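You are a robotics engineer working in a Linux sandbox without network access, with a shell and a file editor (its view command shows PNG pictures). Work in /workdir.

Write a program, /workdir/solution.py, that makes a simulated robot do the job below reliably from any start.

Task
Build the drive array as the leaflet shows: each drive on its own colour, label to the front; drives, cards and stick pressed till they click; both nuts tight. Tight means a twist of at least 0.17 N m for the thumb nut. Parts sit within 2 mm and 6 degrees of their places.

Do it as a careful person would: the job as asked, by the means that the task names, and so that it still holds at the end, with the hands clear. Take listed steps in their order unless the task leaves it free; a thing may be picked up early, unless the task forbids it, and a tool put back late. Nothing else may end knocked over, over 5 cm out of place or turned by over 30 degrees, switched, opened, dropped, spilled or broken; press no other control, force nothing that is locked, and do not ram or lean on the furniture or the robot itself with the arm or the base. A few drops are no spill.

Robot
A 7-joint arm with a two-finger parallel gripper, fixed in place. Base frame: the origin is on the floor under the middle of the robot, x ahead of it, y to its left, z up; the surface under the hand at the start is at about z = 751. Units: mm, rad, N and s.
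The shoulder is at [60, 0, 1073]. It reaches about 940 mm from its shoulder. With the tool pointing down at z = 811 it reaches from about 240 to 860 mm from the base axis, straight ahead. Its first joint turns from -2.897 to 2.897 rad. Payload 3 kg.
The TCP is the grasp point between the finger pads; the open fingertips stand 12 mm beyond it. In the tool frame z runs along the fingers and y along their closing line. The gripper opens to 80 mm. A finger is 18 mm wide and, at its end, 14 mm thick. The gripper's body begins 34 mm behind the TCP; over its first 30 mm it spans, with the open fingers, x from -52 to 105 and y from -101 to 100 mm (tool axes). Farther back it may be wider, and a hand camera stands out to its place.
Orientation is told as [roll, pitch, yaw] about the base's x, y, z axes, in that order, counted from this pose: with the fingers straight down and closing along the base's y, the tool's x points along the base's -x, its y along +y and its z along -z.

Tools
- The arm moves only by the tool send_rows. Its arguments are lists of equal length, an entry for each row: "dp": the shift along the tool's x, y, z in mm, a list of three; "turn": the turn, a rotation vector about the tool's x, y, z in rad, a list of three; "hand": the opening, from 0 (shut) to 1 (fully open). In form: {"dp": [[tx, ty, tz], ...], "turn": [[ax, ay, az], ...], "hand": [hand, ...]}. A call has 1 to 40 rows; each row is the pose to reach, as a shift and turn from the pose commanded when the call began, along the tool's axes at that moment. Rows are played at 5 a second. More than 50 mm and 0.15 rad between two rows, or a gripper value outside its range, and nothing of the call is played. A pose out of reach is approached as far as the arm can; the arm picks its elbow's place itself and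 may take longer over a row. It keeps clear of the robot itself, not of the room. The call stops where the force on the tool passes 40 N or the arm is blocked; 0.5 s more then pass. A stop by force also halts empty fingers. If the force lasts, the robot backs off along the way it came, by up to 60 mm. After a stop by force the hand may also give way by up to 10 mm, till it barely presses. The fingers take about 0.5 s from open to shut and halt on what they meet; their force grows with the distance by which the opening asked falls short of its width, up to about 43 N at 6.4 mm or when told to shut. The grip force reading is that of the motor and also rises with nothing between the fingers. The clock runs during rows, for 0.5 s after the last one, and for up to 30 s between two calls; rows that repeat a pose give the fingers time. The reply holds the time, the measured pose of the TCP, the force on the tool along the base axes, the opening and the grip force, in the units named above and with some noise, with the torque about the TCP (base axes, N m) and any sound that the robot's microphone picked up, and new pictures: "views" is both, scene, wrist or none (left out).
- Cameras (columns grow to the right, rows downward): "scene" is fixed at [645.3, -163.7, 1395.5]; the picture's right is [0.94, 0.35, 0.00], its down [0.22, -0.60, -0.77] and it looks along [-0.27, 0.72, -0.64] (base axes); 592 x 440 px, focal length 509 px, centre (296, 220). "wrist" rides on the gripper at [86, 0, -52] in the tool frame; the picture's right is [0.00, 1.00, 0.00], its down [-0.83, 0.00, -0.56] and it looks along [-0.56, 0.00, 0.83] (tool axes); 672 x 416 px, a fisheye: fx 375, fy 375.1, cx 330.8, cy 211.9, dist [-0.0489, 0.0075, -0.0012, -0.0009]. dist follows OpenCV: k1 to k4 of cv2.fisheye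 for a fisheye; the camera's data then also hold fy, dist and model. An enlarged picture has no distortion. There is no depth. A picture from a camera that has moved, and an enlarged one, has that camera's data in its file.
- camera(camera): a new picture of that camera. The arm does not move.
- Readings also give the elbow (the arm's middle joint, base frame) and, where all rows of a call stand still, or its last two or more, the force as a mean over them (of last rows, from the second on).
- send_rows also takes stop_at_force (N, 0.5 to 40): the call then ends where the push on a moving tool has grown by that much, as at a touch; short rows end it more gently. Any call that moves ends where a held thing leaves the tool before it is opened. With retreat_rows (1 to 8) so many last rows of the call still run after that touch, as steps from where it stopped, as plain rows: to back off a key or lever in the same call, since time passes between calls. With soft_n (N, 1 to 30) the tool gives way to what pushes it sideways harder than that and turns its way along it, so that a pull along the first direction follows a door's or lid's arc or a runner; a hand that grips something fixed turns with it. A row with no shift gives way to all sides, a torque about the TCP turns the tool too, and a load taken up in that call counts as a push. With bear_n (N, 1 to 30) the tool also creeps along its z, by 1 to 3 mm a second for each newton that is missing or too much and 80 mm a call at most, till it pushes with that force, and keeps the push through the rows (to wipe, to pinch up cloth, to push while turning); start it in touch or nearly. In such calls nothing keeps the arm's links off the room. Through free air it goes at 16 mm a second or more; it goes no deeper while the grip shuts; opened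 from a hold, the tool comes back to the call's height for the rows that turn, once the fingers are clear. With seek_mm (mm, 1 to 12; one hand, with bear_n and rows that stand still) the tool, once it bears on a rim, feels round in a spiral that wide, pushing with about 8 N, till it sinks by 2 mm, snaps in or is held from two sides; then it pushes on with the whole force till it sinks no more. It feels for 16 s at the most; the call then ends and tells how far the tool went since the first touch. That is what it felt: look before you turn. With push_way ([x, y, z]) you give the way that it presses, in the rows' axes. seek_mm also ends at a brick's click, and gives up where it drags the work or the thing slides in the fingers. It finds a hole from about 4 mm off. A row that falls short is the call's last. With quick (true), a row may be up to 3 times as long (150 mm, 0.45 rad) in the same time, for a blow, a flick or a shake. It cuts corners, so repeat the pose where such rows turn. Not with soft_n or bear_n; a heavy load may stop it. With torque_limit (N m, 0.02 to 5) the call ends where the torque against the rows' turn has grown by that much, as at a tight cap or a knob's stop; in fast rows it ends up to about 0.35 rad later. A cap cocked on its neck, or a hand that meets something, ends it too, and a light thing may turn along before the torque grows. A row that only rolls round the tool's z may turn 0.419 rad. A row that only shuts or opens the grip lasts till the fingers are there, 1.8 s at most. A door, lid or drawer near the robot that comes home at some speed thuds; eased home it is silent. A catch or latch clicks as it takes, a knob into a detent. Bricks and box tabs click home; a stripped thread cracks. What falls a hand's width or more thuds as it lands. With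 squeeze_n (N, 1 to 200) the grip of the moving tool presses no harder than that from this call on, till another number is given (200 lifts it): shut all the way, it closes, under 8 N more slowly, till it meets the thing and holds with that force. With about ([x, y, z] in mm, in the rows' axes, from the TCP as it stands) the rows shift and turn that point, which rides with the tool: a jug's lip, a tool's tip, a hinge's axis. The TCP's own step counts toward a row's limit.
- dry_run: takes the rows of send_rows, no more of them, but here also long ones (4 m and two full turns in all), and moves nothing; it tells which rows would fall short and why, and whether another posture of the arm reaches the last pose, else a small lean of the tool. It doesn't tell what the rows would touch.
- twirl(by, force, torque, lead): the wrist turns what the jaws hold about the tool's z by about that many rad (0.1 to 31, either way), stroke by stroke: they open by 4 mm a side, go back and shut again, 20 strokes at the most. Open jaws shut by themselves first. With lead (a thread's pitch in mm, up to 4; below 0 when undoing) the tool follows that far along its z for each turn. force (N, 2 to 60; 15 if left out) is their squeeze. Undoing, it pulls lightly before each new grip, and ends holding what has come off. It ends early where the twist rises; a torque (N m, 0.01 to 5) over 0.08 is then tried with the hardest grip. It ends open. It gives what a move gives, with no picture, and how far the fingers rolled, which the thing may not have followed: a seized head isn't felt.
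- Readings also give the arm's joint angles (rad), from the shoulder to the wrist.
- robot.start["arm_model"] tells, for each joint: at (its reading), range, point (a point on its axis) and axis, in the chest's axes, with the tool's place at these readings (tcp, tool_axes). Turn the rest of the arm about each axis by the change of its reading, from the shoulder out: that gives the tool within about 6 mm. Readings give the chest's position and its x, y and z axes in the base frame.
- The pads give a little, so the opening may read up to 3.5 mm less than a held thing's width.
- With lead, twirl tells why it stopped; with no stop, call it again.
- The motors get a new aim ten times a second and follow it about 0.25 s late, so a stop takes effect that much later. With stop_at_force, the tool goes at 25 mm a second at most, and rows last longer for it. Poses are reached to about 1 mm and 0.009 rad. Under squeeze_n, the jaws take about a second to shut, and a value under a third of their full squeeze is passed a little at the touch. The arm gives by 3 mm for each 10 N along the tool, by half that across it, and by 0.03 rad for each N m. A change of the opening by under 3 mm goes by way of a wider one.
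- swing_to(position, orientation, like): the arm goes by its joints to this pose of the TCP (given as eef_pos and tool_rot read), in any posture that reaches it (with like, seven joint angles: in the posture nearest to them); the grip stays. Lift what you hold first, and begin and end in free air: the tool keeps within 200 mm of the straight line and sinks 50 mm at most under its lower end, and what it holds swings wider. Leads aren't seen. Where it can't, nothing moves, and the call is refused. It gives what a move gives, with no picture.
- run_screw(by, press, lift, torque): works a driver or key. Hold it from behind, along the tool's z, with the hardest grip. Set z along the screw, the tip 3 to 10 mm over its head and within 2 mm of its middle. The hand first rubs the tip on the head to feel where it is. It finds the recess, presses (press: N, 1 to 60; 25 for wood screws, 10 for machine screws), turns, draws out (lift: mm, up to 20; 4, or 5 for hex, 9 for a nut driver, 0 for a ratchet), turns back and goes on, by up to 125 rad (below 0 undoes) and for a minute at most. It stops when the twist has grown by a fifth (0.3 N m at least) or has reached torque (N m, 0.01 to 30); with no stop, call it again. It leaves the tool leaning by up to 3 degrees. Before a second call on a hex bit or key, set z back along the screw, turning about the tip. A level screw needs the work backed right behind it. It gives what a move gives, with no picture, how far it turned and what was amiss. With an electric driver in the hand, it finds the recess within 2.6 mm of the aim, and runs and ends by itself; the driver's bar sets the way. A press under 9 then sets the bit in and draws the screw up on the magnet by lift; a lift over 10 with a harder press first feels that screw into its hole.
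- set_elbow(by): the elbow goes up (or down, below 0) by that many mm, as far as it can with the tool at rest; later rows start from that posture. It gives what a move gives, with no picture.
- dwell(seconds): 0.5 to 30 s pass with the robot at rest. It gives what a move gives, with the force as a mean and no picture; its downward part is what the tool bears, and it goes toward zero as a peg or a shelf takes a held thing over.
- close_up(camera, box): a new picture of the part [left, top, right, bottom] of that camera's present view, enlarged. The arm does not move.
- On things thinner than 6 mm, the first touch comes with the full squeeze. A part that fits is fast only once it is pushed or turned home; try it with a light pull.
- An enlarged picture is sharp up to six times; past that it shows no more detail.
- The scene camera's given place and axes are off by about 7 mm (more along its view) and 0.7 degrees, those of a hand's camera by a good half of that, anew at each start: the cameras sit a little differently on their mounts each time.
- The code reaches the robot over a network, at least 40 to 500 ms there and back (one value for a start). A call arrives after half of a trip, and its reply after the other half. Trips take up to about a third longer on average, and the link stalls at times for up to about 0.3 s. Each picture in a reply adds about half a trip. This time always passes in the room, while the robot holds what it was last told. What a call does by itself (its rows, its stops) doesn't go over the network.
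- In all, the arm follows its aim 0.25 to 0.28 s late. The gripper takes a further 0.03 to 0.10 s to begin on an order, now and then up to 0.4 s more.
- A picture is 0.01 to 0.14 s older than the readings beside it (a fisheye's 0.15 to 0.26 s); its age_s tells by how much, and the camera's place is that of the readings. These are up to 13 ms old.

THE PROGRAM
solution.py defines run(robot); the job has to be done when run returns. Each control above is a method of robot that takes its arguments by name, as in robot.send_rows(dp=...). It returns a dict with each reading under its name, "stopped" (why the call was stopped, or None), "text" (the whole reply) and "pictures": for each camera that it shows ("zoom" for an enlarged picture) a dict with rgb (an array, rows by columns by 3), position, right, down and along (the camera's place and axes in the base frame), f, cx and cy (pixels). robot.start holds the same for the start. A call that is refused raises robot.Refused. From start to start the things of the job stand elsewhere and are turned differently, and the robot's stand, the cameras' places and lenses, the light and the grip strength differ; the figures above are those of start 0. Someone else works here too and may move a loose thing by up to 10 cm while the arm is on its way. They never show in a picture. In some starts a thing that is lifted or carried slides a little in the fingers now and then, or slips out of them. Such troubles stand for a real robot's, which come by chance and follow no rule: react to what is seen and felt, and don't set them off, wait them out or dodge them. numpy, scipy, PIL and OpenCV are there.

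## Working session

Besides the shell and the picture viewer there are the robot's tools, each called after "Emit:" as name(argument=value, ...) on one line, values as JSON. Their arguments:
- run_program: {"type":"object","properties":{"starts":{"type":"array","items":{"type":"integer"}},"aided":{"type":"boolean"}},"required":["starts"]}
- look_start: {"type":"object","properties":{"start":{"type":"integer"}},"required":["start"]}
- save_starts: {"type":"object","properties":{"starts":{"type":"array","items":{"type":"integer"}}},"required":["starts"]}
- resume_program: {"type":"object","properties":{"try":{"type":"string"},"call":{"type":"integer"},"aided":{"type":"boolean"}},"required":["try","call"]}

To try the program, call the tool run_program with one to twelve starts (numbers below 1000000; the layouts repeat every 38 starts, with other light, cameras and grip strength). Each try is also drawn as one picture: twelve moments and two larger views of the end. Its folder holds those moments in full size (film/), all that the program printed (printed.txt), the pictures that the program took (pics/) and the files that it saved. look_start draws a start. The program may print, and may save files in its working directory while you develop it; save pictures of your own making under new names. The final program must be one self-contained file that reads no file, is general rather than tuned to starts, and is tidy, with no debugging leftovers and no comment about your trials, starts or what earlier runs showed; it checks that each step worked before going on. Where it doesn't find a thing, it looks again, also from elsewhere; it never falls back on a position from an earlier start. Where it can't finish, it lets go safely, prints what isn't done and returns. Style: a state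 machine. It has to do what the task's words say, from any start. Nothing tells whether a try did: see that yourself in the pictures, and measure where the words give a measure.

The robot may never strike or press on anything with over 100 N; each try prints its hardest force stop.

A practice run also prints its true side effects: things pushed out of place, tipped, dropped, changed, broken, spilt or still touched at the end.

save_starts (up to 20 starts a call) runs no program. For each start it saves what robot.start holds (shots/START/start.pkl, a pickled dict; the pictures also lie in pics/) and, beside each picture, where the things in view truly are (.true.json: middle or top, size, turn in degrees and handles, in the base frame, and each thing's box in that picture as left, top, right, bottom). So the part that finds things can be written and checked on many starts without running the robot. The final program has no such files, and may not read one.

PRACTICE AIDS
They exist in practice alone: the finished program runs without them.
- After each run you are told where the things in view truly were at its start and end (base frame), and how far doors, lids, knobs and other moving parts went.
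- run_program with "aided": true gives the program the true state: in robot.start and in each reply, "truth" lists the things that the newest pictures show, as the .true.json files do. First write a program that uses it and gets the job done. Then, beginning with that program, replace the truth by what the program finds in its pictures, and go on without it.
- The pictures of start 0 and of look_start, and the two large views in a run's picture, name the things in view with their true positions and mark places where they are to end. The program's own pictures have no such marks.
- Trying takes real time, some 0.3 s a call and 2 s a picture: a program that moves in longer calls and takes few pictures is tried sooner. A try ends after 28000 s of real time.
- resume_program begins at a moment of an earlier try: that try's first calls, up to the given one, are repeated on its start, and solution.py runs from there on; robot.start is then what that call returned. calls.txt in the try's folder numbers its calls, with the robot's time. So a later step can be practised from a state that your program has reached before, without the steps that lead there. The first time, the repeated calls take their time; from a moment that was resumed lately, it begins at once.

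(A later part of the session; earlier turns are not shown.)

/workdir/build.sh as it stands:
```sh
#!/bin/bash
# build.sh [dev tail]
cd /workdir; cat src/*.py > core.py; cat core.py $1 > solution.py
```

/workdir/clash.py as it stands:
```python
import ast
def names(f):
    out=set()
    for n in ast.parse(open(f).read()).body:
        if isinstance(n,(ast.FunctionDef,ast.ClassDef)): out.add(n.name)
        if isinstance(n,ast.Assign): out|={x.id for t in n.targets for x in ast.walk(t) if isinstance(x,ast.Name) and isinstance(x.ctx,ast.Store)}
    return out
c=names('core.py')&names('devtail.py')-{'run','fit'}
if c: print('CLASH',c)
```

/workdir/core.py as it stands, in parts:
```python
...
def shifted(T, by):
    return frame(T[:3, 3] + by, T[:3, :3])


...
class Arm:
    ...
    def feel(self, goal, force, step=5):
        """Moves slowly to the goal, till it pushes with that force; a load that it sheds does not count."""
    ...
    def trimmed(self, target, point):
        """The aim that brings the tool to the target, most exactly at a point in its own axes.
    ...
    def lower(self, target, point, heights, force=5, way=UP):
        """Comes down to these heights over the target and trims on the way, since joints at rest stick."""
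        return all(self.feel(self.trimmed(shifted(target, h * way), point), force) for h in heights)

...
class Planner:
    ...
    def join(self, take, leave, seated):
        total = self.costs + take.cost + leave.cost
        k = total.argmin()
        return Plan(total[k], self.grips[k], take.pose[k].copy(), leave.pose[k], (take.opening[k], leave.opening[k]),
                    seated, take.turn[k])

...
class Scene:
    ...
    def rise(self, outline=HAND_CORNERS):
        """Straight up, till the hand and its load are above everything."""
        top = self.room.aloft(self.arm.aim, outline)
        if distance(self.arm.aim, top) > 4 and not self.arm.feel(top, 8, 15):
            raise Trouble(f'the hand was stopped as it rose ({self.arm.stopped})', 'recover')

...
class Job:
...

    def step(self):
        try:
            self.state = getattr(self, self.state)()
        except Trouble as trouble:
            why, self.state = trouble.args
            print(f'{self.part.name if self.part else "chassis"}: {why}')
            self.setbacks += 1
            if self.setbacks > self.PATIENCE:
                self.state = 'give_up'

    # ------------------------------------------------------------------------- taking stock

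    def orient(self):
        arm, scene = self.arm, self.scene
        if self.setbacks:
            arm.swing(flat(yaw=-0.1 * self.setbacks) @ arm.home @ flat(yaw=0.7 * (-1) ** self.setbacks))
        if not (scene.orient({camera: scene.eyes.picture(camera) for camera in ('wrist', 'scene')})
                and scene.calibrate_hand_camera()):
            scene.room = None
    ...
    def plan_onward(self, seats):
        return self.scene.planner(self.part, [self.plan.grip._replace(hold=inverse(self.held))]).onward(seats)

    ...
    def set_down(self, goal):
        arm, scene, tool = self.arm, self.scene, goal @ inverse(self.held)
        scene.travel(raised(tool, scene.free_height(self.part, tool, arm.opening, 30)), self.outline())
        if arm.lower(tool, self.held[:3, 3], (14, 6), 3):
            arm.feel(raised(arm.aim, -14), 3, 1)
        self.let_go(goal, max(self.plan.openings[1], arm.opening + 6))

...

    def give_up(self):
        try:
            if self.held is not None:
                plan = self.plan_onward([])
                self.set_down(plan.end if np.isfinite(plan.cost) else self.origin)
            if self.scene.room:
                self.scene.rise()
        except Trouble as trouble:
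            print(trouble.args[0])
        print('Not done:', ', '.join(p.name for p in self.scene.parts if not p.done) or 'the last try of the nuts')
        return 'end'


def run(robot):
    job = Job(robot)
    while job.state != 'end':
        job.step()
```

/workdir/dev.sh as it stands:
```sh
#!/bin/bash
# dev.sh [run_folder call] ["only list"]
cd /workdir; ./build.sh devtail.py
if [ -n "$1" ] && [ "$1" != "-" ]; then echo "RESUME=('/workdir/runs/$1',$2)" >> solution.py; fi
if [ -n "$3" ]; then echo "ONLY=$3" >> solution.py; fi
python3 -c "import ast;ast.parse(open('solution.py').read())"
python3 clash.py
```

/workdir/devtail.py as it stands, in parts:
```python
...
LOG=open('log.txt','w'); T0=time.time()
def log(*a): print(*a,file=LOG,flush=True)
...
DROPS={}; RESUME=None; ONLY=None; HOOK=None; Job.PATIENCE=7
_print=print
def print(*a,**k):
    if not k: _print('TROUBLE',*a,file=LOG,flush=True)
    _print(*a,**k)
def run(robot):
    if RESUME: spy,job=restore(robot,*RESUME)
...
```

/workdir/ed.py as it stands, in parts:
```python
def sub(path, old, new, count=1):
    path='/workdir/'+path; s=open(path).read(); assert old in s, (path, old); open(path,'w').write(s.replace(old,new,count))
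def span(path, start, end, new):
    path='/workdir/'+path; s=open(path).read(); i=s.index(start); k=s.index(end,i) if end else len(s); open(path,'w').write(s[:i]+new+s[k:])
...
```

```bash
cd /workdir && python3 - <<'E'
from ed import *
sub(A,"return all(self.feel(self.trimmed(shifted(target, h * way), point), force) for h in heights)",
"return all(self.feel(self.trimmed(shifted(target, h * way), point), force, 1 if h < 0 else 5) for h in heights)")
span(J,"    def step(self):","    # ------------------------------------------------------------------------- taking stock",'''    def step(self):
        """Runs the present state; after a setback it goes on from an earlier one, till its patience is spent."""
        state = self.state
        try:
            self.state = getattr(self, state)()
            return
        except Trouble as trouble:
            why, self.state = trouble.args
        except Exception as error:
            why, self.state = f'the step "{state}" broke off ({error!r})', 'recover'
        print(f'{self.part.name if self.part else "chassis"}: {why}')
        self.setbacks += 1
        if self.setbacks > self.PATIENCE:
            self.state = 'end' if state == 'give_up' else 'give_up'

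''')
span(J,"    def give_up(self):","def run(robot):",'''    def give_up(self):
        """Tells what is left, sets down what the hand holds, and draws the hand clear."""
        print('Not done:', ', '.join(p.name for p in self.scene.parts if not p.done) or 'the last try of the nuts')
        if self.held is not None:
            plan = self.plan_onward([])
            self.set_down(plan.end if np.isfinite(plan.cost) else self.origin)
        if self.scene.room:
            self.scene.rise()
        return 'end'


''')
sub('devtail.py',"    if not k: _print('TROUBLE',*a,file=LOG,flush=True)\n","    if not k: _print('TROUBLE',*a,file=LOG,flush=True)\n    if not k and 'broke off' in str(a) and ERR: log('CRASH',ERR[-1])\n")
sub('devtail.py',"_print=print\n","""_print=print; ERR=[]
def guarded(f):
    def g(s):
        try: return f(s)
        except Trouble: raise
        except Exception: ERR.append(traceback.format_exc()); raise
    return g
for _n in 'orient survey search choose locate shove pick lift carry examine park align insert release check press tighten lost recover finish give_up'.split(): setattr(Job,_n,guarded(getattr(Job,_n)))
""")
E
./build.sh; python3 lint.py core.py; sed -n '/def give_up/,$p' src/70_job.py; cat ed.py; cat t49.py
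```

```text
undefined set()
unused ['run']
unknown attrs {'mean'}
unread attrs set()
free gather {'model', 'floor', 'others', 'pictures'}
free posed {'start', 'sights', 'basis'}
free misfit {'posed', 'doubt', 'sets'}
unused local scores {'total'}
free pair {'posts'}
free blocked {'self', 'surface'}
free merit {'things', 'self', 'board', 'outline'}
free merit {'model', 'part', 'floor', 'others'}
free merit {'middle', 'pictures', 'model', 'part', 'others'}
free settled {'model', 'others', 'pictures'}
free merit {'slant', 'normal', 'probes', 'part', 'others'}
long [267, 1279, 1496, 1562, 1747, 1754, 2024, 2301]
    def give_up(self):
        """Tells what is left, sets down what the hand holds, and draws the hand clear."""
        print('Not done:', ', '.join(p.name for p in self.scene.parts if not p.done) or 'the last try of the nuts')
        if self.held is not None:
            plan = self.plan_onward([])
            self.set_down(plan.end if np.isfinite(plan.cost) else self.origin)
        if self.scene.room:
            self.scene.rise()
        return 'end'


def run(robot):
    job = Job(robot)
    while job.state != 'end':
        job.step()
def sub(path, old, new, count=1):
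    path='/workdir/'+path; s=open(path).read(); assert old in s, (path, old); open(path,'w').write(s.replace(old,new,count))
def span(path, start, end, new):
    path='/workdir/'+path; s=open(path).read(); i=s.index(start); k=s.index(end,i) if end else len(s); open(path,'w').write(s[:i]+new+s[k:])
J,A,S,P,R,V,M,F='src/70_job.py','src/40_arm.py','src/60_sight.py','src/55_parts.py','src/50_room.py','src/30_vision.py','src/20_models.py','src/35_finder.py'
import sys,re,glob
for d in sorted(glob.glob('runs/%s_start*'%sys.argv[1])):
    L=open(d+'/log.txt').read().split('\n'); print('==',d[5:]); cur=None; n=0
    def flush(end):
        global cur
        if cur:
            o=[]
            for x in cur:
                if o and o[-1][0]==x: o[-1][1]+=1
                else: o.append([x,1])
            print('  ',' '.join(x+('*%d'%k if k>1 else '') for x,k in o)[:330],end)
        cur=None
    name=''
    for l in L:
        m=re.match(r'#(\d+) pic\d+ (\w+) (.*)\(',l)
        if m:
            n=int(m[1])
            if m[2]=='locate':
                if cur and m[3].strip()!=name: flush('OK')
                name=m[3].strip()
            if m[2]=='give_up': flush('FAILED')
        if l.startswith('DROPPED'): flush('OK?'); cur=['#%d %s %s:'%(n,name,l.split()[-4][0]+l.split()[-3])]
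        elif 'left the fingers' in l: cur=(cur or [])+['#%d %s REAL:'%(n,name)]
        elif cur is not None:
            if ' study ' in l and 'z[' in l:
                z=[float(v) for v in re.search(r'z\[(.*?)\]',l)[1].split()]; k=max(range(3),key=lambda i:abs(z[i])); h=float(re.search(r'mid \[(.*?)\]',l)[1].split()[2])-752
                t='%s%s%d'%(('XYU' if z[k]>0 else 'xyz')[k],'~' if abs(z[k])<.99 else '',h)
                if t not in cur[-3:]: cur.append(t)
            elif l.startswith('TROUBLE') and 'Not done' not in l:
                t='['+l.split(': ',1)[-1].replace('the hand has ','').replace('it is ','')[:22]+']'
                cur.append(t)
            elif l.startswith('    plan') and 'turn' in l: cur.append(re.search(r'turn\S+',l)[0])
    flush('(end)')
```

```bash
cd /workdir && ./dev.sh && echo "DROPS=dict(battery=.6,nut=.45,comb=.3,plate=.6,memory=.45,filter=.3,sleeve=.2,fan=.25,drive=.07,stick=.25)" >> solution.py && cp -r src tmp/src_ctx13a
```

```text
(no output)
```

Emit:
run_program(starts=[89,86,90,91,92,97,99,100,105,106,110,118], aided=true)

```text
start 89: the program ran to its end; ended at 4197 s after 1747 calls; force stops 0; side effects: none; picture: runs/042_start89/film.png
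truly, at the start (base frame, mm): array chassis middle [303.0, 395.0, 826.0], turned -116.0 degrees; guide comb middle [127.0, 514.0, 782.0], turned -31.0 degrees; long sleeve middle [172.0, 827.0, 780.0], turned 145.0 degrees; guide comb middle [80.0, 715.0, 782.0], turned 7.0 degrees; long sleeve middle [184.0, 759.0, 780.0], turned 32.0 degrees; top plate middle [3.0, 566.0, 762.0], turned -63.0 degrees; black fan middle [374.0, 163.0, 782.0], turned -153.0 degrees; white dust filter middle [568.0, 311.0, 788.0], turned -47.0 degrees; purple cache battery middle [458.0, 197.0, 773.0], turned 16.0 degrees; red array drive middle [237.0, 632.0, 813.0], turned -16.0 degrees; yellow array drive middle [220.0, 574.0, 813.0], turned -16.0 degrees; green array drive middle [245.0, 660.0, 813.0], turned -16.0 degrees; blue array drive middle [228.0, 603.0, 813.0], turned -16.0 degrees; thumb nut middle [154.0, 304.0, 762.0], turned -38.0 degrees; thumb nut middle [211.0, 246.0, 762.0], turned 65.0 degrees; red controller card middle [488.0, 361.0, 790.0], turned -47.0 degrees
truly, at the end (base frame, mm): array chassis middle [303.0, 394.0, 826.0], turned -117.0 degrees; guide comb middle [322.0, 431.0, 796.0], turned 63.0 degrees; long sleeve middle [284.0, 355.0, 854.0], turned -150.0 degrees; guide comb middle [285.0, 357.0, 796.0], turned -117.0 degrees; top plate middle [303.0, 394.0, 893.0], turned 63.0 degrees; black fan middle [280.0, 317.0, 796.0], turned 63.0 degrees; white dust filter middle [266.0, 289.0, 796.0], turned 63.0 degrees; purple cache battery middle [317.0, 507.0, 787.0], turned 63.0 degrees; red array drive middle [271.0, 410.0, 827.0], turned -117.0 degrees; yellow array drive middle [292.0, 399.0, 827.0], turned -117.0 degrees; green array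 drive middle [215.0, 512.0, 790.0], turned 73.0 degrees; blue array drive middle [335.0, 378.0, 827.0], turned -117.0 degrees; thumb nut middle [323.0, 433.0, 897.0], turned 22.0 degrees; thumb nut middle [284.0, 355.0, 897.0], turned 157.0 degrees; red controller card middle [339.0, 463.0, 799.0], turned -117.0 degrees; teal memory module middle [373.0, 480.0, 781.0], turned -117.0 degrees
memory card: it has left the fingers
dust filter: it is not where it was sought
green drive: it has left the fingers
green drive: the hand has no room for it
green drive: it has left the fingers
green drive: the hand has no room for it
green drive: it is not where it was sought
green drive: the hand has no room for it
green drive: the hand has no room for it
green drive: the hand has no room for it
green drive: the hand has no room for it
green drive: it is not where it was sought
green drive: it is not where it was sought
green drive: it is not where it was sought
Not done: green drive, yellow drive, red drive, top plate, first thumb nut, second thumb nut
top plate: it has left the fingers
The drive array is built.
done 16 real 5978s

start 86: the program ran to its end; ended at 4921 s after 1833 calls; force stops 1, the hardest at 40 N; side effects: none; picture: runs/042_start86/film.png
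truly, at the start (base frame, mm): array chassis middle [384.0, 415.0, 826.0], turned -45.0 degrees; guide comb middle [17.0, 611.0, 782.0], turned 52.0 degrees; long sleeve middle [175.0, 638.0, 780.0], turned 145.0 degrees; guide comb middle [91.0, 650.0, 782.0], turned 158.0 degrees; long sleeve middle [119.0, 591.0, 780.0], turned -21.0 degrees; top plate middle [115.0, 468.0, 762.0], turned -34.0 degrees; black fan middle [295.0, 233.0, 782.0], turned 138.0 degrees; white dust filter middle [599.0, 219.0, 788.0], turned -52.0 degrees; purple cache battery middle [449.0, 162.0, 773.0], turned 16.0 degrees; red array drive middle [264.0, 570.0, 813.0], turned -41.0 degrees; yellow array drive middle [225.0, 525.0, 813.0], turned -41.0 degrees; green array drive middle [284.0, 592.0, 813.0], turned -41.0 degrees; blue array drive middle [244.0, 547.0, 813.0], turned -41.0 degrees; thumb nut middle [208.0, 350.0, 762.0], turned 132.0 degrees; thumb nut middle [408.0, 533.0, 762.0], turned -67.0 degrees; red controller card middle [523.0, 275.0, 790.0], turned -52.0 degrees
truly, at the end (base frame, mm): array chassis middle [384.0, 414.0, 826.0], turned -45.0 degrees; guide comb middle [413.0, 385.0, 796.0], turned -45.0 degrees; long sleeve middle [421.0, 245.0, 759.0], turned 71.0 degrees; guide comb middle [264.0, 548.0, 898.0], turned 145.0 degrees; long sleeve middle [353.0, 445.0, 794.0], turned 21.0 degrees; top plate middle [115.0, 468.0, 762.0], turned -34.0 degrees; black fan middle [450.0, 369.0, 796.0], turned 135.0 degrees; white dust filter middle [473.0, 346.0, 796.0], turned 135.0 degrees; purple cache battery middle [466.0, 100.0, 761.0], turned -112.0 degrees; red array drive middle [264.0, 570.0, 813.0], turned -41.0 degrees; yellow array drive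 middle [225.0, 525.0, 813.0], turned -41.0 degrees; green array drive middle [284.0, 592.0, 813.0], turned -41.0 degrees; blue array drive middle [244.0, 547.0, 813.0], turned -41.0 degrees; thumb nut middle [208.0, 350.0, 762.0], turned 132.0 degrees; thumb nut middle [408.0, 533.0, 762.0], turned -67.0 degrees; red controller card middle [522.0, 276.0, 790.0], turned -53.0 degrees
memory card: it is not where it was
purple battery: it has left the fingers
purple battery: no grip takes it to its seat
purple battery: no grip takes it to its seat
purple battery: no grip takes it to its seat
purple battery: no grip takes it to its seat
purple battery: no grip takes it to its seat
purple battery: no grip takes it to its seat
Not done: purple battery, red controller card, dust filter, orange stick, fan, first comb, second comb, first sleeve, second sleeve, green drive, blue drive, yellow drive, red drive, top plate, first thumb nut, second thumb nut
red controller card: the hand has no room for it
red controller card: the hand has no room for it
red controller card: the hand has no room for it
red controller card: the hand has no room for it
red controller card: the hand has no room for it
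red controller card: the hand has no room for it
red controller card: the hand has no room for it
red controller card: the hand has no room for it
Not done: red controller card, dust filter, orange stick, fan, first comb, second comb, first sleeve, second sleeve, green drive, blue drive, yellow drive, red drive, top plate, first thumb nut, second thumb nut
first comb: it is not where it was sought
first comb: it is not where it was sought
first comb: it is not where it was sought
first comb: it is not where it was sought
first comb: it is not where it was sought
first comb: it is not where it was sought
first comb: it is not where it was sought
Not done: first comb, second comb, first sleeve, second sleeve, green drive, blue drive, yellow drive, red drive, top plate, first thumb nut, second thumb nut
second comb: it is not where it was
second comb: it is not where it was sought
second comb: it is not where it was sought
second comb: it is not where it was sought
second comb: it is not where it was sought
first sleeve: it does not go in
first sleeve: it is not at its seat
first sleeve: it is not where it was
first sleeve: it is not where it was
second sleeve: it has left the fingers
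first sleeve: it does not go in
first sleeve: it does not go in
first sleeve: it does not go in
Not done: first sleeve, second sleeve, green drive, blue drive, yellow drive, red drive, top plate, first thumb nut, second thumb nut
first sleeve: it has left the fingers
done 5 real 6670s

start 90: the program ran to its end; ended at 3050 s after 1332 calls; force stops 1, the hardest at 40 N; side effects: none; picture: runs/042_start90/film.png
truly, at the start (base frame, mm): array chassis middle [600.0, 155.0, 826.0], turned -90.0 degrees; guide comb middle [676.0, 500.0, 782.0], turned -76.0 degrees; long sleeve middle [515.0, 387.0, 780.0], turned 40.0 degrees; guide comb middle [457.0, 459.0, 782.0], turned -137.0 degrees; long sleeve middle [653.0, 635.0, 779.0], turned -67.0 degrees; top plate middle [447.0, 296.0, 762.0], turned -16.0 degrees; black fan middle [475.0, 90.0, 782.0], turned -153.0 degrees; white dust filter middle [655.0, -121.0, 788.0], turned -90.0 degrees; purple cache battery middle [737.0, 14.0, 773.0], turned -109.0 degrees; red array drive middle [642.0, 400.0, 813.0], turned -80.0 degrees; yellow array drive middle [583.0, 390.0, 813.0], turned -80.0 degrees; green array drive middle [672.0, 405.0, 813.0], turned -80.0 degrees; blue array drive middle [612.0, 395.0, 813.0], turned -80.0 degrees; thumb nut middle [719.0, 65.0, 762.0], turned -4.0 degrees; thumb nut middle [486.0, -33.0, 762.0], turned -143.0 degrees; red controller card middle [630.0, -30.0, 790.0], turned -90.0 degrees
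truly, at the end (base frame, mm): array chassis middle [600.0, 155.0, 826.0], turned -90.0 degrees; guide comb middle [600.0, 197.0, 796.0], turned 90.0 degrees; guide comb middle [599.0, 114.0, 796.0], turned -90.0 degrees; long sleeve middle [600.0, 112.0, 854.0], turned -23.0 degrees; top plate middle [600.0, 156.0, 893.0], turned 90.0 degrees; black fan middle [613.0, 76.0, 796.0], turned 90.0 degrees; white dust filter middle [614.0, 44.0, 796.0], turned 90.0 degrees; purple cache battery middle [562.0, 263.0, 787.0], turned 90.0 degrees; red array drive middle [564.0, 155.0, 827.0], turned -90.0 degrees; yellow array drive middle [588.0, 155.0, 827.0], turned -90.0 degrees; green array drive middle [612.0, 155.0, 827.0], turned -90.0 degrees; blue array drive middle [636.0, 155.0, 827.0], turned -90.0 degrees; thumb nut middle [600.0, 112.0, 897.0], turned -35.0 degrees; thumb nut middle [600.0, 198.0, 897.0], turned -168.0 degrees; red controller card middle [600.0, 232.0, 798.0], turned -90.0 degrees; teal memory module middle [624.0, 263.0, 781.0], turned -90.0 degrees
orange stick: the hand has no room for it
orange stick: the fingers did not close on it
orange stick: the hand was stopped as it rose (stopped in row 1: the force on the tool changed by as much as was asked; the commanded pose now lies on the row's line, as far along as the tool got)
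orange stick: the hand has no room for it
orange stick: the fingers met something beside it
orange stick: the fingers met something beside it
orange stick: the fingers met something beside it
Not done: orange stick, fan, first comb, second comb, first sleeve, second sleeve, green drive, blue drive, yellow drive, red drive, top plate, first thumb nut, second thumb nut
top plate: it is not where it was
The drive array is built.
done 16 real 4551s

start 91: the program ran to its end; ended at 2966 s after 1288 calls; force stops 1, the hardest at 40 N; side effects: none; picture: runs/042_start91/film.png
truly, at the start (base frame, mm): array chassis middle [468.0, 468.0, 826.0], turned -23.0 degrees; guide comb middle [214.0, 748.0, 782.0], turned 95.0 degrees; long sleeve middle [118.0, 613.0, 780.0], turned 176.0 degrees; guide comb middle [42.0, 569.0, 782.0], turned 135.0 degrees; long sleeve middle [199.0, 584.0, 780.0], turned 20.0 degrees; top plate middle [177.0, 472.0, 762.0], turned 66.0 degrees; black fan middle [459.0, 212.0, 782.0], turned -144.0 degrees; white dust filter middle [678.0, 265.0, 788.0], turned -51.0 degrees; purple cache battery middle [390.0, 335.0, 773.0], turned -143.0 degrees; red array drive middle [304.0, 652.0, 813.0], turned -51.0 degrees; yellow array drive middle [258.0, 614.0, 813.0], turned -51.0 degrees; green array drive middle [328.0, 671.0, 813.0], turned -51.0 degrees; blue array drive middle [281.0, 633.0, 813.0], turned -51.0 degrees; thumb nut middle [325.0, 374.0, 762.0], turned 119.0 degrees; thumb nut middle [397.0, 159.0, 762.0], turned -169.0 degrees; red controller card middle [601.0, 320.0, 790.0], turned -51.0 degrees
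truly, at the end (base frame, mm): array chassis middle [468.0, 468.0, 826.0], turned -23.0 degrees; guide comb middle [507.0, 452.0, 796.0], turned -23.0 degrees; long sleeve middle [428.0, 485.0, 854.0], turned 20.0 degrees; guide comb middle [430.0, 484.0, 796.0], turned 157.0 degrees; long sleeve middle [509.0, 451.0, 854.0], turned 89.0 degrees; top plate middle [401.0, 531.0, 820.0], turned 156.0 degrees; black fan middle [547.0, 450.0, 796.0], turned 157.0 degrees; white dust filter middle [576.0, 438.0, 796.0], turned 157.0 degrees; purple cache battery middle [355.0, 475.0, 787.0], turned -23.0 degrees; red array drive middle [454.0, 435.0, 827.0], turned -23.0 degrees; yellow array drive middle [464.0, 457.0, 827.0], turned -23.0 degrees; green array drive middle [473.0, 479.0, 827.0], turned -23.0 degrees; blue array drive middle [482.0, 501.0, 827.0], turned -23.0 degrees; thumb nut middle [508.0, 451.0, 897.0], turned 145.0 degrees; thumb nut middle [429.0, 485.0, 897.0], turned -74.0 degrees; red controller card middle [400.0, 497.0, 798.0], turned -23.0 degrees
top plate: the hand has no room for it
top plate: it is not where it was sought
top plate: it is not where it was sought
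top plate: the hand has no room for it
top plate: the hand has no room for it
top plate: the hand has no room for it
top plate: it is not where it was sought
Not done: top plate, first thumb nut, second thumb nut
first thumb nut: it is not where it was
The drive array is built.
done 16 real 4324s

start 92: the program ran to its end; ended at 3813 s after 1631 calls; force stops 1, the hardest at 40 N; side effects: none; picture: runs/042_start92/film.png
truly, at the start (base frame, mm): array chassis middle [344.0, 503.0, 826.0], turned 25.0 degrees; guide comb middle [144.0, 747.0, 782.0], turned 45.0 degrees; long sleeve middle [273.0, 782.0, 780.0], turned -122.0 degrees; guide comb middle [-79.0, 646.0, 782.0], turned -172.0 degrees; long sleeve middle [72.0, 794.0, 780.0], turned -45.0 degrees; top plate middle [53.0, 698.0, 762.0], turned 44.0 degrees; black fan middle [349.0, 219.0, 782.0], turned -110.0 degrees; white dust filter middle [546.0, 322.0, 788.0], turned -56.0 degrees; purple cache battery middle [392.0, 268.0, 773.0], turned -89.0 degrees; red array drive middle [251.0, 682.0, 813.0], turned -51.0 degrees; yellow array drive middle [204.0, 644.0, 813.0], turned -51.0 degrees; green array drive middle [274.0, 701.0, 813.0], turned -51.0 degrees; blue array drive middle [228.0, 663.0, 813.0], turned -51.0 degrees; thumb nut middle [171.0, 394.0, 762.0], turned -148.0 degrees; thumb nut middle [434.0, 202.0, 762.0], turned 137.0 degrees; red controller card middle [474.0, 383.0, 790.0], turned -56.0 degrees
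truly, at the end (base frame, mm): array chassis middle [344.0, 503.0, 826.0], turned 25.0 degrees; guide comb middle [382.0, 520.0, 796.0], turned 24.0 degrees; long sleeve middle [383.0, 521.0, 854.0], turned 137.0 degrees; guide comb middle [307.0, 486.0, 800.0], turned -151.0 degrees; long sleeve middle [85.0, 510.0, 780.0], turned 112.0 degrees; top plate middle [53.0, 698.0, 762.0], turned 44.0 degrees; black fan middle [410.0, 549.0, 796.0], turned -155.0 degrees; white dust filter middle [439.0, 563.0, 796.0], turned -155.0 degrees; purple cache battery middle [260.0, 422.0, 788.0], turned -155.0 degrees; red array drive middle [251.0, 682.0, 813.0], turned -51.0 degrees; yellow array drive middle [204.0, 644.0, 813.0], turned -51.0 degrees; green array drive middle [335.0, 616.0, 788.0], turned 47.0 degrees; blue array drive middle [329.0, 536.0, 827.0], turned 25.0 degrees; thumb nut middle [171.0, 394.0, 762.0], turned -148.0 degrees; thumb nut middle [434.0, 202.0, 762.0], turned 137.0 degrees; red controller card middle [277.0, 440.0, 793.0], turned 30.0 degrees
red controller card: it has left the fingers
red controller card: the hand has no room for it
red controller card: the hand has no room for it
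red controller card: the hand has no room for it
red controller card: the hand has no room for it
red controller card: the hand has no room for it
red controller card: the hand has no room for it
red controller card: the hand has no room for it
Not done: red controller card, dust filter, orange stick, fan, first comb, second comb, first sleeve, second sleeve, green drive, blue drive, yellow drive, red drive, top plate, first thumb nut, second thumb nut
second comb: it cannot be pressed home
second comb: it cannot be pressed home
second comb: it cannot be pressed home
second comb: it does not go in
second comb: it does not go in
second comb: it cannot be pressed home
second comb: it is not at its seat
Not done: second comb, first sleeve, second sleeve, green drive, blue drive, yellow drive, red drive, top plate, first thumb nut, second thumb nut
first sleeve: it slid in the fingers
first sleeve: it does not go in
first sleeve: it does not go in
first sleeve: it does not go in
first sleeve: it does not go in
first sleeve: it does not go in
first sleeve: it does not go in
Not done: first sleeve, second sleeve, green drive, blue drive, yellow drive, red drive, top plate, first thumb nut, second thumb nut
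green drive: it is not where it was sought
green drive: the hand has no room for it
green drive: the hand has no room for it
green drive: the hand has no room for it
green drive: the hand has no room for it
green drive: it is not where it was sought
green drive: the hand has no room for it
green drive: the hand has no room for it
green drive: it is not where it was sought
green drive: the hand has no room for it
Not done: green drive, yellow drive, red drive, top plate, first thumb nut, second thumb nut
done 8 real 5968s

start 97: the program ran to its end; ended at 2108 s after 877 calls; force stops 0; side effects: none; picture: runs/042_start97/film.png
truly, at the start (base frame, mm): array chassis middle [340.0, 420.0, 826.0], turned 147.0 degrees; guide comb middle [108.0, 735.0, 782.0], turned 129.0 degrees; long sleeve middle [43.0, 586.0, 780.0], turned 83.0 degrees; guide comb middle [-8.0, 619.0, 782.0], turned -22.0 degrees; long sleeve middle [131.0, 827.0, 780.0], turned 134.0 degrees; top plate middle [83.0, 406.0, 762.0], turned 60.0 degrees; black fan middle [469.0, 508.0, 782.0], turned 97.0 degrees; white dust filter middle [603.0, 285.0, 788.0], turned -37.0 degrees; purple cache battery middle [406.0, 110.0, 773.0], turned -149.0 degrees; red array drive middle [200.0, 633.0, 813.0], turned -32.0 degrees; yellow array drive middle [167.0, 582.0, 813.0], turned -32.0 degrees; green array drive middle [216.0, 658.0, 813.0], turned -32.0 degrees; blue array drive middle [183.0, 607.0, 813.0], turned -32.0 degrees; thumb nut middle [222.0, 303.0, 762.0], turned -3.0 degrees; thumb nut middle [472.0, 166.0, 762.0], turned 30.0 degrees; red controller card middle [515.0, 320.0, 790.0], turned -37.0 degrees
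truly, at the end (base frame, mm): array chassis middle [340.0, 420.0, 826.0], turned 147.0 degrees; guide comb middle [305.0, 442.0, 796.0], turned 147.0 degrees; long sleeve middle [376.0, 396.0, 854.0], turned 96.0 degrees; guide comb middle [375.0, 397.0, 796.0], turned -33.0 degrees; top plate middle [340.0, 420.0, 893.0], turned -32.0 degrees; black fan middle [266.0, 451.0, 796.0], turned -33.0 degrees; white dust filter middle [239.0, 468.0, 796.0], turned 147.0 degrees; purple cache battery middle [451.0, 393.0, 787.0], turned -33.0 degrees; green array drive middle [334.0, 410.0, 827.0], turned 147.0 degrees; blue array drive middle [321.0, 389.0, 827.0], turned 148.0 degrees; thumb nut middle [377.0, 396.0, 897.0], turned -29.0 degrees; thumb nut middle [304.0, 443.0, 897.0], turned -60.0 degrees; red controller card middle [405.0, 379.0, 799.0], turned 147.0 degrees; teal memory module middle [418.0, 341.0, 781.0], turned -33.0 degrees; orange boot stick middle [286.0, 511.0, 790.0], turned -33.0 degrees; card stand middle [552.0, 292.0, 761.0], turned -37.0 degrees
The drive array is built.
done 17 real 2677s

start 99: the program ran to its end; ended at 4199 s after 1712 calls; force stops 2, the hardest at 40 N; side effects: none; picture: runs/042_start99/film.png
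truly, at the start (base frame, mm): array chassis middle [362.0, -339.0, 826.0], turned 137.0 degrees; guide comb middle [785.0, -139.0, 782.0], turned -15.0 degrees; long sleeve middle [679.0, -83.0, 780.0], turned -159.0 degrees; guide comb middle [730.0, -58.0, 782.0], turned 34.0 degrees; long sleeve middle [652.0, -117.0, 780.0], turned 68.0 degrees; top plate middle [500.0, -69.0, 762.0], turned 3.0 degrees; black fan middle [179.0, -404.0, 782.0], turned -133.0 degrees; white dust filter middle [283.0, -605.0, 788.0], turned -125.0 degrees; purple cache battery middle [160.0, -297.0, 773.0], turned 158.0 degrees; red array drive middle [635.0, -259.0, 813.0], turned -127.0 degrees; yellow array drive middle [587.0, -223.0, 813.0], turned -127.0 degrees; green array drive middle [659.0, -277.0, 813.0], turned -127.0 degrees; blue array drive middle [611.0, -241.0, 813.0], turned -127.0 degrees; thumb nut middle [450.0, -230.0, 762.0], turned 174.0 degrees; thumb nut middle [258.0, -393.0, 762.0], turned -64.0 degrees; red controller card middle [314.0, -515.0, 790.0], turned -125.0 degrees
truly, at the end (base frame, mm): array chassis middle [361.0, -338.0, 826.0], turned 137.0 degrees; guide comb middle [392.0, -366.0, 796.0], turned -42.0 degrees; long sleeve middle [329.0, -308.0, 854.0], turned 68.0 degrees; guide comb middle [331.0, -310.0, 796.0], turned 137.0 degrees; top plate middle [361.0, -338.0, 893.0], turned -43.0 degrees; black fan middle [294.0, -295.0, 796.0], turned 138.0 degrees; white dust filter middle [271.0, -273.0, 796.0], turned 137.0 degrees; purple cache battery middle [405.0, -162.0, 761.0], turned 22.0 degrees; red array drive middle [386.0, -311.0, 827.0], turned 138.0 degrees; green array drive middle [353.0, -346.0, 827.0], turned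 137.0 degrees; blue array drive middle [337.0, -364.0, 827.0], turned 137.0 degrees; thumb nut middle [393.0, -367.0, 897.0], turned 2.0 degrees; thumb nut middle [296.0, -305.0, 837.0], turned -159.0 degrees; red controller card middle [418.0, -389.0, 798.0], turned 137.0 degrees; teal memory module middle [425.0, -428.0, 781.0], turned 137.0 degrees; orange boot stick middle [324.0, -238.0, 790.0], turned -42.0 degrees
purple battery: the fingers met something beside it
purple battery: the fingers met something beside it
purple battery: the fingers met something beside it
purple battery: no grip takes it to its seat
purple battery: no grip takes it to its seat
purple battery: it is not where it was
purple battery: no grip takes it to its seat
Not done: purple battery, red controller card, dust filter, orange stick, fan, first comb, second comb, first sleeve, second sleeve, green drive, blue drive, yellow drive, red drive, top plate, first thumb nut, second thumb nut
second thumb nut: the hand has no room for it
second thumb nut: the hand has no room for it
second thumb nut: the hand has no room for it
second thumb nut: the hand has no room for it
second thumb nut: the hand has no room for it
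second thumb nut: the hand has no room for it
second thumb nut: the hand has no room for it
Not done: second thumb nut
The drive array is built.
done 15 real 5415s

start 100: the program ran to its end; ended at 3295 s after 1366 calls; force stops 0; side effects: arr battery on the floor; picture: runs/042_start100/film.png
truly, at the start (base frame, mm): array chassis middle [436.0, 502.0, 826.0], turned 62.0 degrees; guide comb middle [204.0, 838.0, 782.0], turned -137.0 degrees; long sleeve middle [306.0, 592.0, 780.0], turned -26.0 degrees; guide comb middle [85.0, 752.0, 782.0], turned 41.0 degrees; long sleeve middle [406.0, 673.0, 780.0], turned 152.0 degrees; top plate middle [173.0, 552.0, 762.0], turned -27.0 degrees; black fan middle [571.0, 237.0, 782.0], turned 32.0 degrees; white dust filter middle [680.0, 337.0, 788.0], turned -49.0 degrees; purple cache battery middle [350.0, 297.0, 773.0], turned 159.0 degrees; red array drive middle [269.0, 711.0, 813.0], turned -52.0 degrees; yellow array drive middle [222.0, 674.0, 813.0], turned -52.0 degrees; green array drive middle [293.0, 730.0, 813.0], turned -52.0 degrees; blue array drive middle [246.0, 693.0, 813.0], turned -52.0 degrees; thumb nut middle [441.0, 223.0, 762.0], turned 116.0 degrees; red controller card middle [601.0, 389.0, 790.0], turned -49.0 degrees; teal memory module middle [651.0, 370.0, 773.0], turned -49.0 degrees
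truly, at the end (base frame, mm): array chassis middle [436.0, 502.0, 826.0], turned 62.0 degrees; guide comb middle [204.0, 838.0, 782.0], turned -137.0 degrees; long sleeve middle [306.0, 592.0, 780.0], turned -26.0 degrees; guide comb middle [85.0, 752.0, 782.0], turned 41.0 degrees; long sleeve middle [406.0, 673.0, 780.0], turned 152.0 degrees; top plate middle [173.0, 552.0, 762.0], turned -27.0 degrees; black fan middle [461.0, 578.0, 796.0], turned -119.0 degrees; white dust filter middle [476.0, 607.0, 796.0], turned -118.0 degrees; purple cache battery middle [355.0, 195.0, 9.0], turned 173.0 degrees; red array drive middle [269.0, 711.0, 813.0], turned -52.0 degrees; yellow array drive middle [222.0, 674.0, 813.0], turned -52.0 degrees; green array drive middle [293.0, 730.0, 813.0], turned -52.0 degrees; blue array drive middle [246.0, 693.0, 813.0], turned -52.0 degrees; thumb nut middle [16.0, 617.0, 762.0], turned 41.0 degrees; thumb nut middle [441.0, 223.0, 762.0], turned 116.0 degrees; orange boot stick middle [581.0, 160.0, 756.0], turned -120.0 degrees
purple battery: it is not where it was sought
purple battery: it is not where it was sought
purple battery: the hand has no room for it
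purple battery: the hand has no room for it
purple battery: it is not where it was sought
purple battery: the hand has no room for it
purple battery: it is not where it was
Not done: purple battery, red controller card, dust filter, orange stick, fan, first comb, second comb, first sleeve, second sleeve, green drive, blue drive, yellow drive, red drive, top plate, first thumb nut, second thumb nut
orange stick: the hand has no room for it
orange stick: the fingers did not close on it
orange stick: the fingers met something beside it
orange stick: the fingers met something beside it
orange stick: the fingers met something beside it
orange stick: the fingers met something beside it
orange stick: the fingers met something beside it
Not done: orange stick, fan, first comb, second comb, first sleeve, second sleeve, green drive, blue drive, yellow drive, red drive, top plate, first thumb nut, second thumb nut
second comb: it is not where it was sought
second comb: it is not where it was sought
second comb: it is not where it was sought
second comb: it is not where it was sought
first comb: it is not where it was sought
second comb: it is not where it was sought
second comb: it is not where it was sought
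second comb: it is not where it was sought
Not done: first comb, second comb, first sleeve, second sleeve, green drive, blue drive, yellow drive, red drive, top plate, first thumb nut, second thumb nut
first comb: it is not where it was sought
first comb: it is not where it was sought
first comb: it is not where it was sought
first comb: it is not where it was sought
first comb: it is not where it was sought
first comb: it is not where it was sought
first comb: it is not where it was sought
first comb: it is not where it was sought
Not done: first comb, first sleeve, second sleeve, green drive, blue drive, yellow drive, red drive, top plate, first thumb nut, second thumb nut
done 4 real 7216s

start 105: the program ran to its end; ended at 4226 s after 1734 calls; force stops 0; side effects: none; picture: runs/042_start105/film.png
truly, at the start (base frame, mm): array chassis middle [494.0, 446.0, 826.0], turned -25.0 degrees; guide comb middle [388.0, 639.0, 782.0], turned 177.0 degrees; long sleeve middle [48.0, 524.0, 780.0], turned -153.0 degrees; guide comb middle [118.0, 658.0, 782.0], turned -82.0 degrees; top plate middle [177.0, 433.0, 762.0], turned 74.0 degrees; black fan middle [375.0, 229.0, 782.0], turned -106.0 degrees; white dust filter middle [692.0, 244.0, 788.0], turned -51.0 degrees; purple cache battery middle [497.0, 200.0, 773.0], turned -134.0 degrees; red array drive middle [284.0, 571.0, 813.0], turned -43.0 degrees; yellow array drive middle [243.0, 527.0, 813.0], turned -43.0 degrees; green array drive middle [304.0, 592.0, 813.0], turned -43.0 degrees; blue array drive middle [264.0, 549.0, 813.0], turned -43.0 degrees; thumb nut middle [154.0, 592.0, 762.0], turned -165.0 degrees; thumb nut middle [528.0, 129.0, 762.0], turned -71.0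 degrees; red controller card middle [615.0, 299.0, 790.0], turned -51.0 degrees; teal memory module middle [664.0, 278.0, 773.0], turned -51.0 degrees
truly, at the end (base frame, mm): array chassis middle [494.0, 447.0, 826.0], turned -24.0 degrees; guide comb middle [456.0, 464.0, 796.0], turned 156.0 degrees; long sleeve middle [454.0, 465.0, 854.0], turned 104.0 degrees; guide comb middle [532.0, 430.0, 796.0], turned -24.0 degrees; long sleeve middle [533.0, 430.0, 854.0], turned -46.0 degrees; top plate middle [494.0, 447.0, 893.0], turned -24.0 degrees; black fan middle [571.0, 428.0, 796.0], turned 156.0 degrees; white dust filter middle [601.0, 415.0, 796.0], turned 156.0 degrees; purple cache battery middle [379.0, 456.0, 787.0], turned -24.0 degrees; red array drive middle [479.0, 414.0, 827.0], turned -24.0 degrees; yellow array drive middle [489.0, 436.0, 827.0], turned -24.0 degrees; green array drive middle [498.0, 458.0, 827.0], turned -24.0 degrees; blue array drive middle [508.0, 480.0, 827.0], turned -24.0 degrees; thumb nut middle [448.0, 498.0, 834.0], turned -133.0 degrees; thumb nut middle [454.0, 464.0, 897.0], turned 61.0 degrees; red controller card middle [424.0, 478.0, 799.0], turned -24.0 degrees
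memory card: no grip takes it to its seat
memory card: no grip takes it to its seat
memory card: no grip takes it to its seat
memory card: no grip takes it to its seat
memory card: no grip takes it to its seat
memory card: no grip takes it to its seat
memory card: no grip takes it to its seat
Not done: memory card, purple battery, red controller card, dust filter, orange stick, fan, first comb, second comb, first sleeve, second sleeve, green drive, blue drive, yellow drive, red drive, top plate, first thumb nut, second thumb nut
first thumb nut: it is not where it was
second thumb nut: it is not where it was
second thumb nut: the hand has no room for it
second thumb nut: it is not where it was
second thumb nut: the hand has no room for it
second thumb nut: the hand has no room for it
second thumb nut: the hand has no room for it
second thumb nut: the hand has no room for it
Not done: second thumb nut
The drive array is built.
done 15 real 5681s

start 106: the program ran to its end; ended at 3812 s after 1711 calls; force stops 0; side effects: none; picture: runs/042_start106/film.png
truly, at the start (base frame, mm): array chassis middle [478.0, 390.0, 826.0], turned 36.0 degrees; guide comb middle [235.0, 685.0, 782.0], turned 145.0 degrees; long sleeve middle [237.0, 602.0, 780.0], turned -98.0 degrees; guide comb middle [54.0, 644.0, 782.0], turned 110.0 degrees; long sleeve middle [354.0, 426.0, 780.0], turned 95.0 degrees; top plate middle [177.0, 460.0, 762.0], turned -142.0 degrees; black fan middle [621.0, 127.0, 782.0], turned -139.0 degrees; white dust filter middle [726.0, 249.0, 788.0], turned -47.0 degrees; purple cache battery middle [481.0, 100.0, 773.0], turned 152.0 degrees; red array drive middle [357.0, 556.0, 813.0], turned -62.0 degrees; yellow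 array drive middle [304.0, 528.0, 813.0], turned -62.0 degrees; green array drive middle [384.0, 571.0, 813.0], turned -62.0 degrees; blue array drive middle [331.0, 542.0, 813.0], turned -62.0 degrees; thumb nut middle [78.0, 498.0, 762.0], turned 45.0 degrees; thumb nut middle [351.0, 219.0, 762.0], turned -172.0 degrees; red controller card middle [646.0, 299.0, 790.0], turned -47.0 degrees
truly, at the end (base frame, mm): array chassis middle [478.0, 390.0, 826.0], turned 36.0 degrees; guide comb middle [444.0, 366.0, 796.0], turned -144.0 degrees; guide comb middle [512.0, 415.0, 796.0], turned 36.0 degrees; long sleeve middle [443.0, 365.0, 854.0], turned -8.0 degrees; top plate middle [478.0, 390.0, 893.0], turned 36.0 degrees; black fan middle [534.0, 449.0, 796.0], turned -144.0 degrees; white dust filter middle [560.0, 467.0, 796.0], turned -144.0 degrees; purple cache battery middle [414.0, 296.0, 787.0], turned 36.0 degrees; red array drive middle [499.0, 361.0, 827.0], turned 36.0 degrees; yellow array drive middle [485.0, 381.0, 827.0], turned 36.0 degrees; thumb nut middle [513.0, 416.0, 897.0], turned 128.0 degrees; thumb nut middle [443.0, 365.0, 897.0], turned 93.0 degrees; red controller card middle [417.0, 345.0, 798.0], turned 36.0 degrees; teal memory module middle [377.0, 346.0, 781.0], turned -144.0 degrees; orange boot stick middle [583.0, 408.0, 790.0], turned -144.0 degrees; drive stand middle [344.0, 549.0, 763.0], turned -62.0 degrees
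purple battery: it has left the fingers
purple battery: it has left the fingers
purple battery: it is not down in its seat
purple battery: it is not where it was
purple battery: it has left the fingers
purple battery: it has left the fingers
first sleeve: it has left the fingers
top plate: it has left the fingers
The drive array is built.
done 17 real 5217s

start 110: the program ran to its end; ended at 2357 s after 1073 calls; force stops 0; side effects: none; picture: runs/042_start110/film.png
truly, at the start (base frame, mm): array chassis middle [306.0, 487.0, 826.0], turned -157.0 degrees; guide comb middle [222.0, 618.0, 782.0], turned 138.0 degrees; long sleeve middle [183.0, 367.0, 780.0], turned 143.0 degrees; guide comb middle [-20.0, 769.0, 782.0], turned -100.0 degrees; long sleeve middle [92.0, 458.0, 780.0], turned -16.0 degrees; top plate middle [66.0, 552.0, 762.0], turned 137.0 degrees; black fan middle [298.0, 263.0, 782.0], turned -60.0 degrees; white dust filter middle [528.0, 333.0, 788.0], turned -41.0 degrees; purple cache battery middle [169.0, 321.0, 773.0], turned -11.0 degrees; red array drive middle [144.0, 733.0, 813.0], turned -72.0 degrees; yellow array drive middle [87.0, 715.0, 813.0], turned -72.0 degrees; green array drive middle [172.0, 742.0, 813.0], turned -72.0 degrees; blue array drive middle [115.0, 724.0, 813.0], turned -72.0 degrees; thumb nut middle [228.0, 307.0, 762.0], turned -153.0 degrees; thumb nut middle [394.0, 274.0, 762.0], turned -160.0 degrees; red controller card middle [442.0, 374.0, 790.0], turned -41.0 degrees
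truly, at the end (base frame, mm): array chassis middle [305.0, 487.0, 826.0], turned -156.0 degrees; guide comb middle [222.0, 618.0, 782.0], turned 138.0 degrees; long sleeve middle [-58.0, 583.0, 780.0], turned 68.0 degrees; guide comb middle [267.0, 470.0, 796.0], turned -155.0 degrees; long sleeve middle [92.0, 458.0, 780.0], turned -16.0 degrees; top plate middle [66.0, 552.0, 762.0], turned 137.0 degrees; black fan middle [334.0, 259.0, 764.0], turned -10.0 degrees; white dust filter middle [629.0, 450.0, 753.0], turned 109.0 degrees; purple cache battery middle [388.0, 566.0, 787.0], turned -155.0 degrees; red array drive middle [144.0, 733.0, 813.0], turned -72.0 degrees; yellow array drive middle [87.0, 715.0, 813.0], turned -72.0 degrees; green array drive middle [172.0, 742.0, 813.0], turned -72.0 degrees; blue array drive middle [115.0, 724.0, 813.0], turned -72.0 degrees; thumb nut middle [229.0, 307.0, 762.0], turned -153.0 degrees; thumb nut middle [395.0, 275.0, 762.0], turned -159.0 degrees; red controller card middle [375.0, 519.0, 798.0], turned -156.0 degrees
memory card: the fingers caught on something
dust filter: it is not where it was
dust filter: it is not where it was
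dust filter: it is not where it was
dust filter: it is not where it was
dust filter: it is not where it was sought
dust filter: it is not where it was sought
dust filter: the hand has no room for it
Not done: dust filter, orange stick, fan, first comb, second comb, first sleeve, second sleeve, green drive, blue drive, yellow drive, red drive, top plate, first thumb nut, second thumb nut
fan: the fingers met something beside it
fan: the fingers met something beside it
fan: the fingers met something beside it
fan: the fingers met something beside it
fan: the hand was stopped as it rose (out of reach, approached as far as the arm can)
fan: the hand was stopped as it rose (out of reach, approached as far as the arm can)
fan: the hand was stopped as it rose (out of reach, approached as far as the arm can)
Not done: fan, first comb, second comb, first sleeve, second sleeve, green drive, blue drive, yellow drive, red drive, top plate, first thumb nut, second thumb nut
fan: the hand was stopped as it rose (out of reach, approached as far as the arm can)
first comb: the hand was stopped as it rose (out of reach, approached as far as the arm can)
first comb: the hand was stopped as it rose (out of reach, approached as far as the arm can)
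first comb: the hand was stopped as it rose (out of reach, approached as far as the arm can)
first comb: the hand was stopped as it rose (out of reach, approached as far as the arm can)
first comb: the hand was stopped as it rose (out of reach, approached as far as the arm can)
first comb: the hand was stopped as it rose (out of reach, approached as far as the arm can)
first comb: the hand was stopped as it rose (out of reach, approached as far as the arm can)
first comb: the hand was stopped as it rose (out of reach, approached as far as the arm can)
Not done: first comb, second comb, first sleeve, second sleeve, green drive, blue drive, yellow drive, red drive, top plate, first thumb nut, second thumb nut
first sleeve: it does not go in
first sleeve: it does not go in
first sleeve: it does not go in
first sleeve: it does not go in
first sleeve: it does not go in
first sleeve: it does not go in
first sleeve: it does not go in
first sleeve: it does not go in
Not done: first sleeve, second sleeve, green drive, blue drive, yellow drive, red drive, top plate, first thumb nut, second thumb nut
done 5 real 3633s

start 118: the program ran to its end; ended at 4410 s after 1874 calls; force stops 0; side effects: none; picture: runs/042_start118/film.png
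truly, at the start (base frame, mm): array chassis middle [403.0, 454.0, 826.0], turned -47.0 degrees; guide comb middle [111.0, 704.0, 782.0], turned 125.0 degrees; long sleeve middle [300.0, 361.0, 780.0], turned 114.0 degrees; guide comb middle [196.0, 778.0, 782.0], turned -154.0 degrees; top plate middle [128.0, 546.0, 762.0], turned 21.0 degrees; black fan middle [491.0, 128.0, 782.0], turned -172.0 degrees; white dust filter middle [600.0, 233.0, 788.0], turned -61.0 degrees; purple cache battery middle [353.0, 302.0, 773.0], turned -112.0 degrees; red array drive middle [303.0, 629.0, 813.0], turned -45.0 degrees; yellow array drive middle [261.0, 587.0, 813.0], turned -45.0 degrees; green array drive middle [324.0, 650.0, 813.0], turned -45.0 degrees; blue array drive middle [282.0, 608.0, 813.0], turned -45.0 degrees; thumb nut middle [388.0, 205.0, 762.0], turned -58.0 degrees; thumb nut middle [535.0, 496.0, 762.0], turned -103.0 degrees; red controller card middle [534.0, 301.0, 790.0], turned -61.0 degrees; teal memory module middle [578.0, 272.0, 773.0], turned -61.0 degrees
truly, at the end (base frame, mm): array chassis middle [403.0, 454.0, 826.0], turned -47.0 degrees; guide comb middle [212.0, 453.0, 795.0], turned 179.0 degrees; long sleeve middle [300.0, 361.0, 780.0], turned 114.0 degrees; guide comb middle [431.0, 424.0, 796.0], turned -46.0 degrees; long sleeve middle [374.0, 486.0, 794.0], turned 31.0 degrees; top plate middle [128.0, 546.0, 762.0], turned 21.0 degrees; black fan middle [468.0, 407.0, 796.0], turned 133.0 degrees; white dust filter middle [490.0, 384.0, 796.0], turned 133.0 degrees; purple cache battery middle [212.0, 419.0, 763.0], turned -88.0 degrees; red array drive middle [303.0, 629.0, 813.0], turned -45.0 degrees; yellow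 array drive middle [261.0, 587.0, 813.0], turned -45.0 degrees; green array drive middle [324.0, 650.0, 813.0], turned -45.0 degrees; blue array drive middle [282.0, 608.0, 813.0], turned -45.0 degrees; thumb nut middle [388.0, 205.0, 762.0], turned -58.0 degrees; thumb nut middle [535.0, 496.0, 762.0], turned -103.0 degrees; red controller card middle [351.0, 510.0, 798.0], turned -46.0 degrees
memory card: no grip takes it to its seat
memory card: no grip takes it to its seat
memory card: no grip takes it to its seat
memory card: no grip takes it to its seat
memory card: it has left the fingers
memory card: no grip takes it to its seat
memory card: no grip takes it to its seat
Not done: memory card, purple battery, red controller card, dust filter, orange stick, fan, first comb, second comb, first sleeve, second sleeve, green drive, blue drive, yellow drive, red drive, top plate, first thumb nut, second thumb nut
purple battery: no grip takes it to its seat
purple battery: no grip takes it to its seat
purple battery: no grip takes it to its seat
purple battery: no grip takes it to its seat
purple battery: no grip takes it to its seat
purple battery: no grip takes it to its seat
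purple battery: no grip takes it to its seat
Not done: purple battery, red controller card, dust filter, orange stick, fan, first comb, second comb, first sleeve, second sleeve, green drive, blue drive, yellow drive, red drive, top plate, first thumb nut, second thumb nut
first comb: it is not where it was
first comb: it is not where it was sought
first comb: it is not where it was sought
first comb: it is not where it was sought
first comb: it is not where it was sought
first comb: it is not where it was sought
first comb: it is not where it was sought
first comb: it is not where it was sought
Not done: first comb, second comb, first sleeve, second sleeve, green drive, blue drive, yellow drive, red drive, top plate, first thumb nut, second thumb nut
first sleeve: it does not go in
first sleeve: it does not go in
first sleeve: it does not go in
first sleeve: it does not go in
first sleeve: it does not go in
first sleeve: it does not go in
first sleeve: it is not down in its seat
first sleeve: it is not where it was
Not done: first sleeve, second sleeve, green drive, blue drive, yellow drive, red drive, top plate, first thumb nut, second thumb nut
done 5 real 6156s
```

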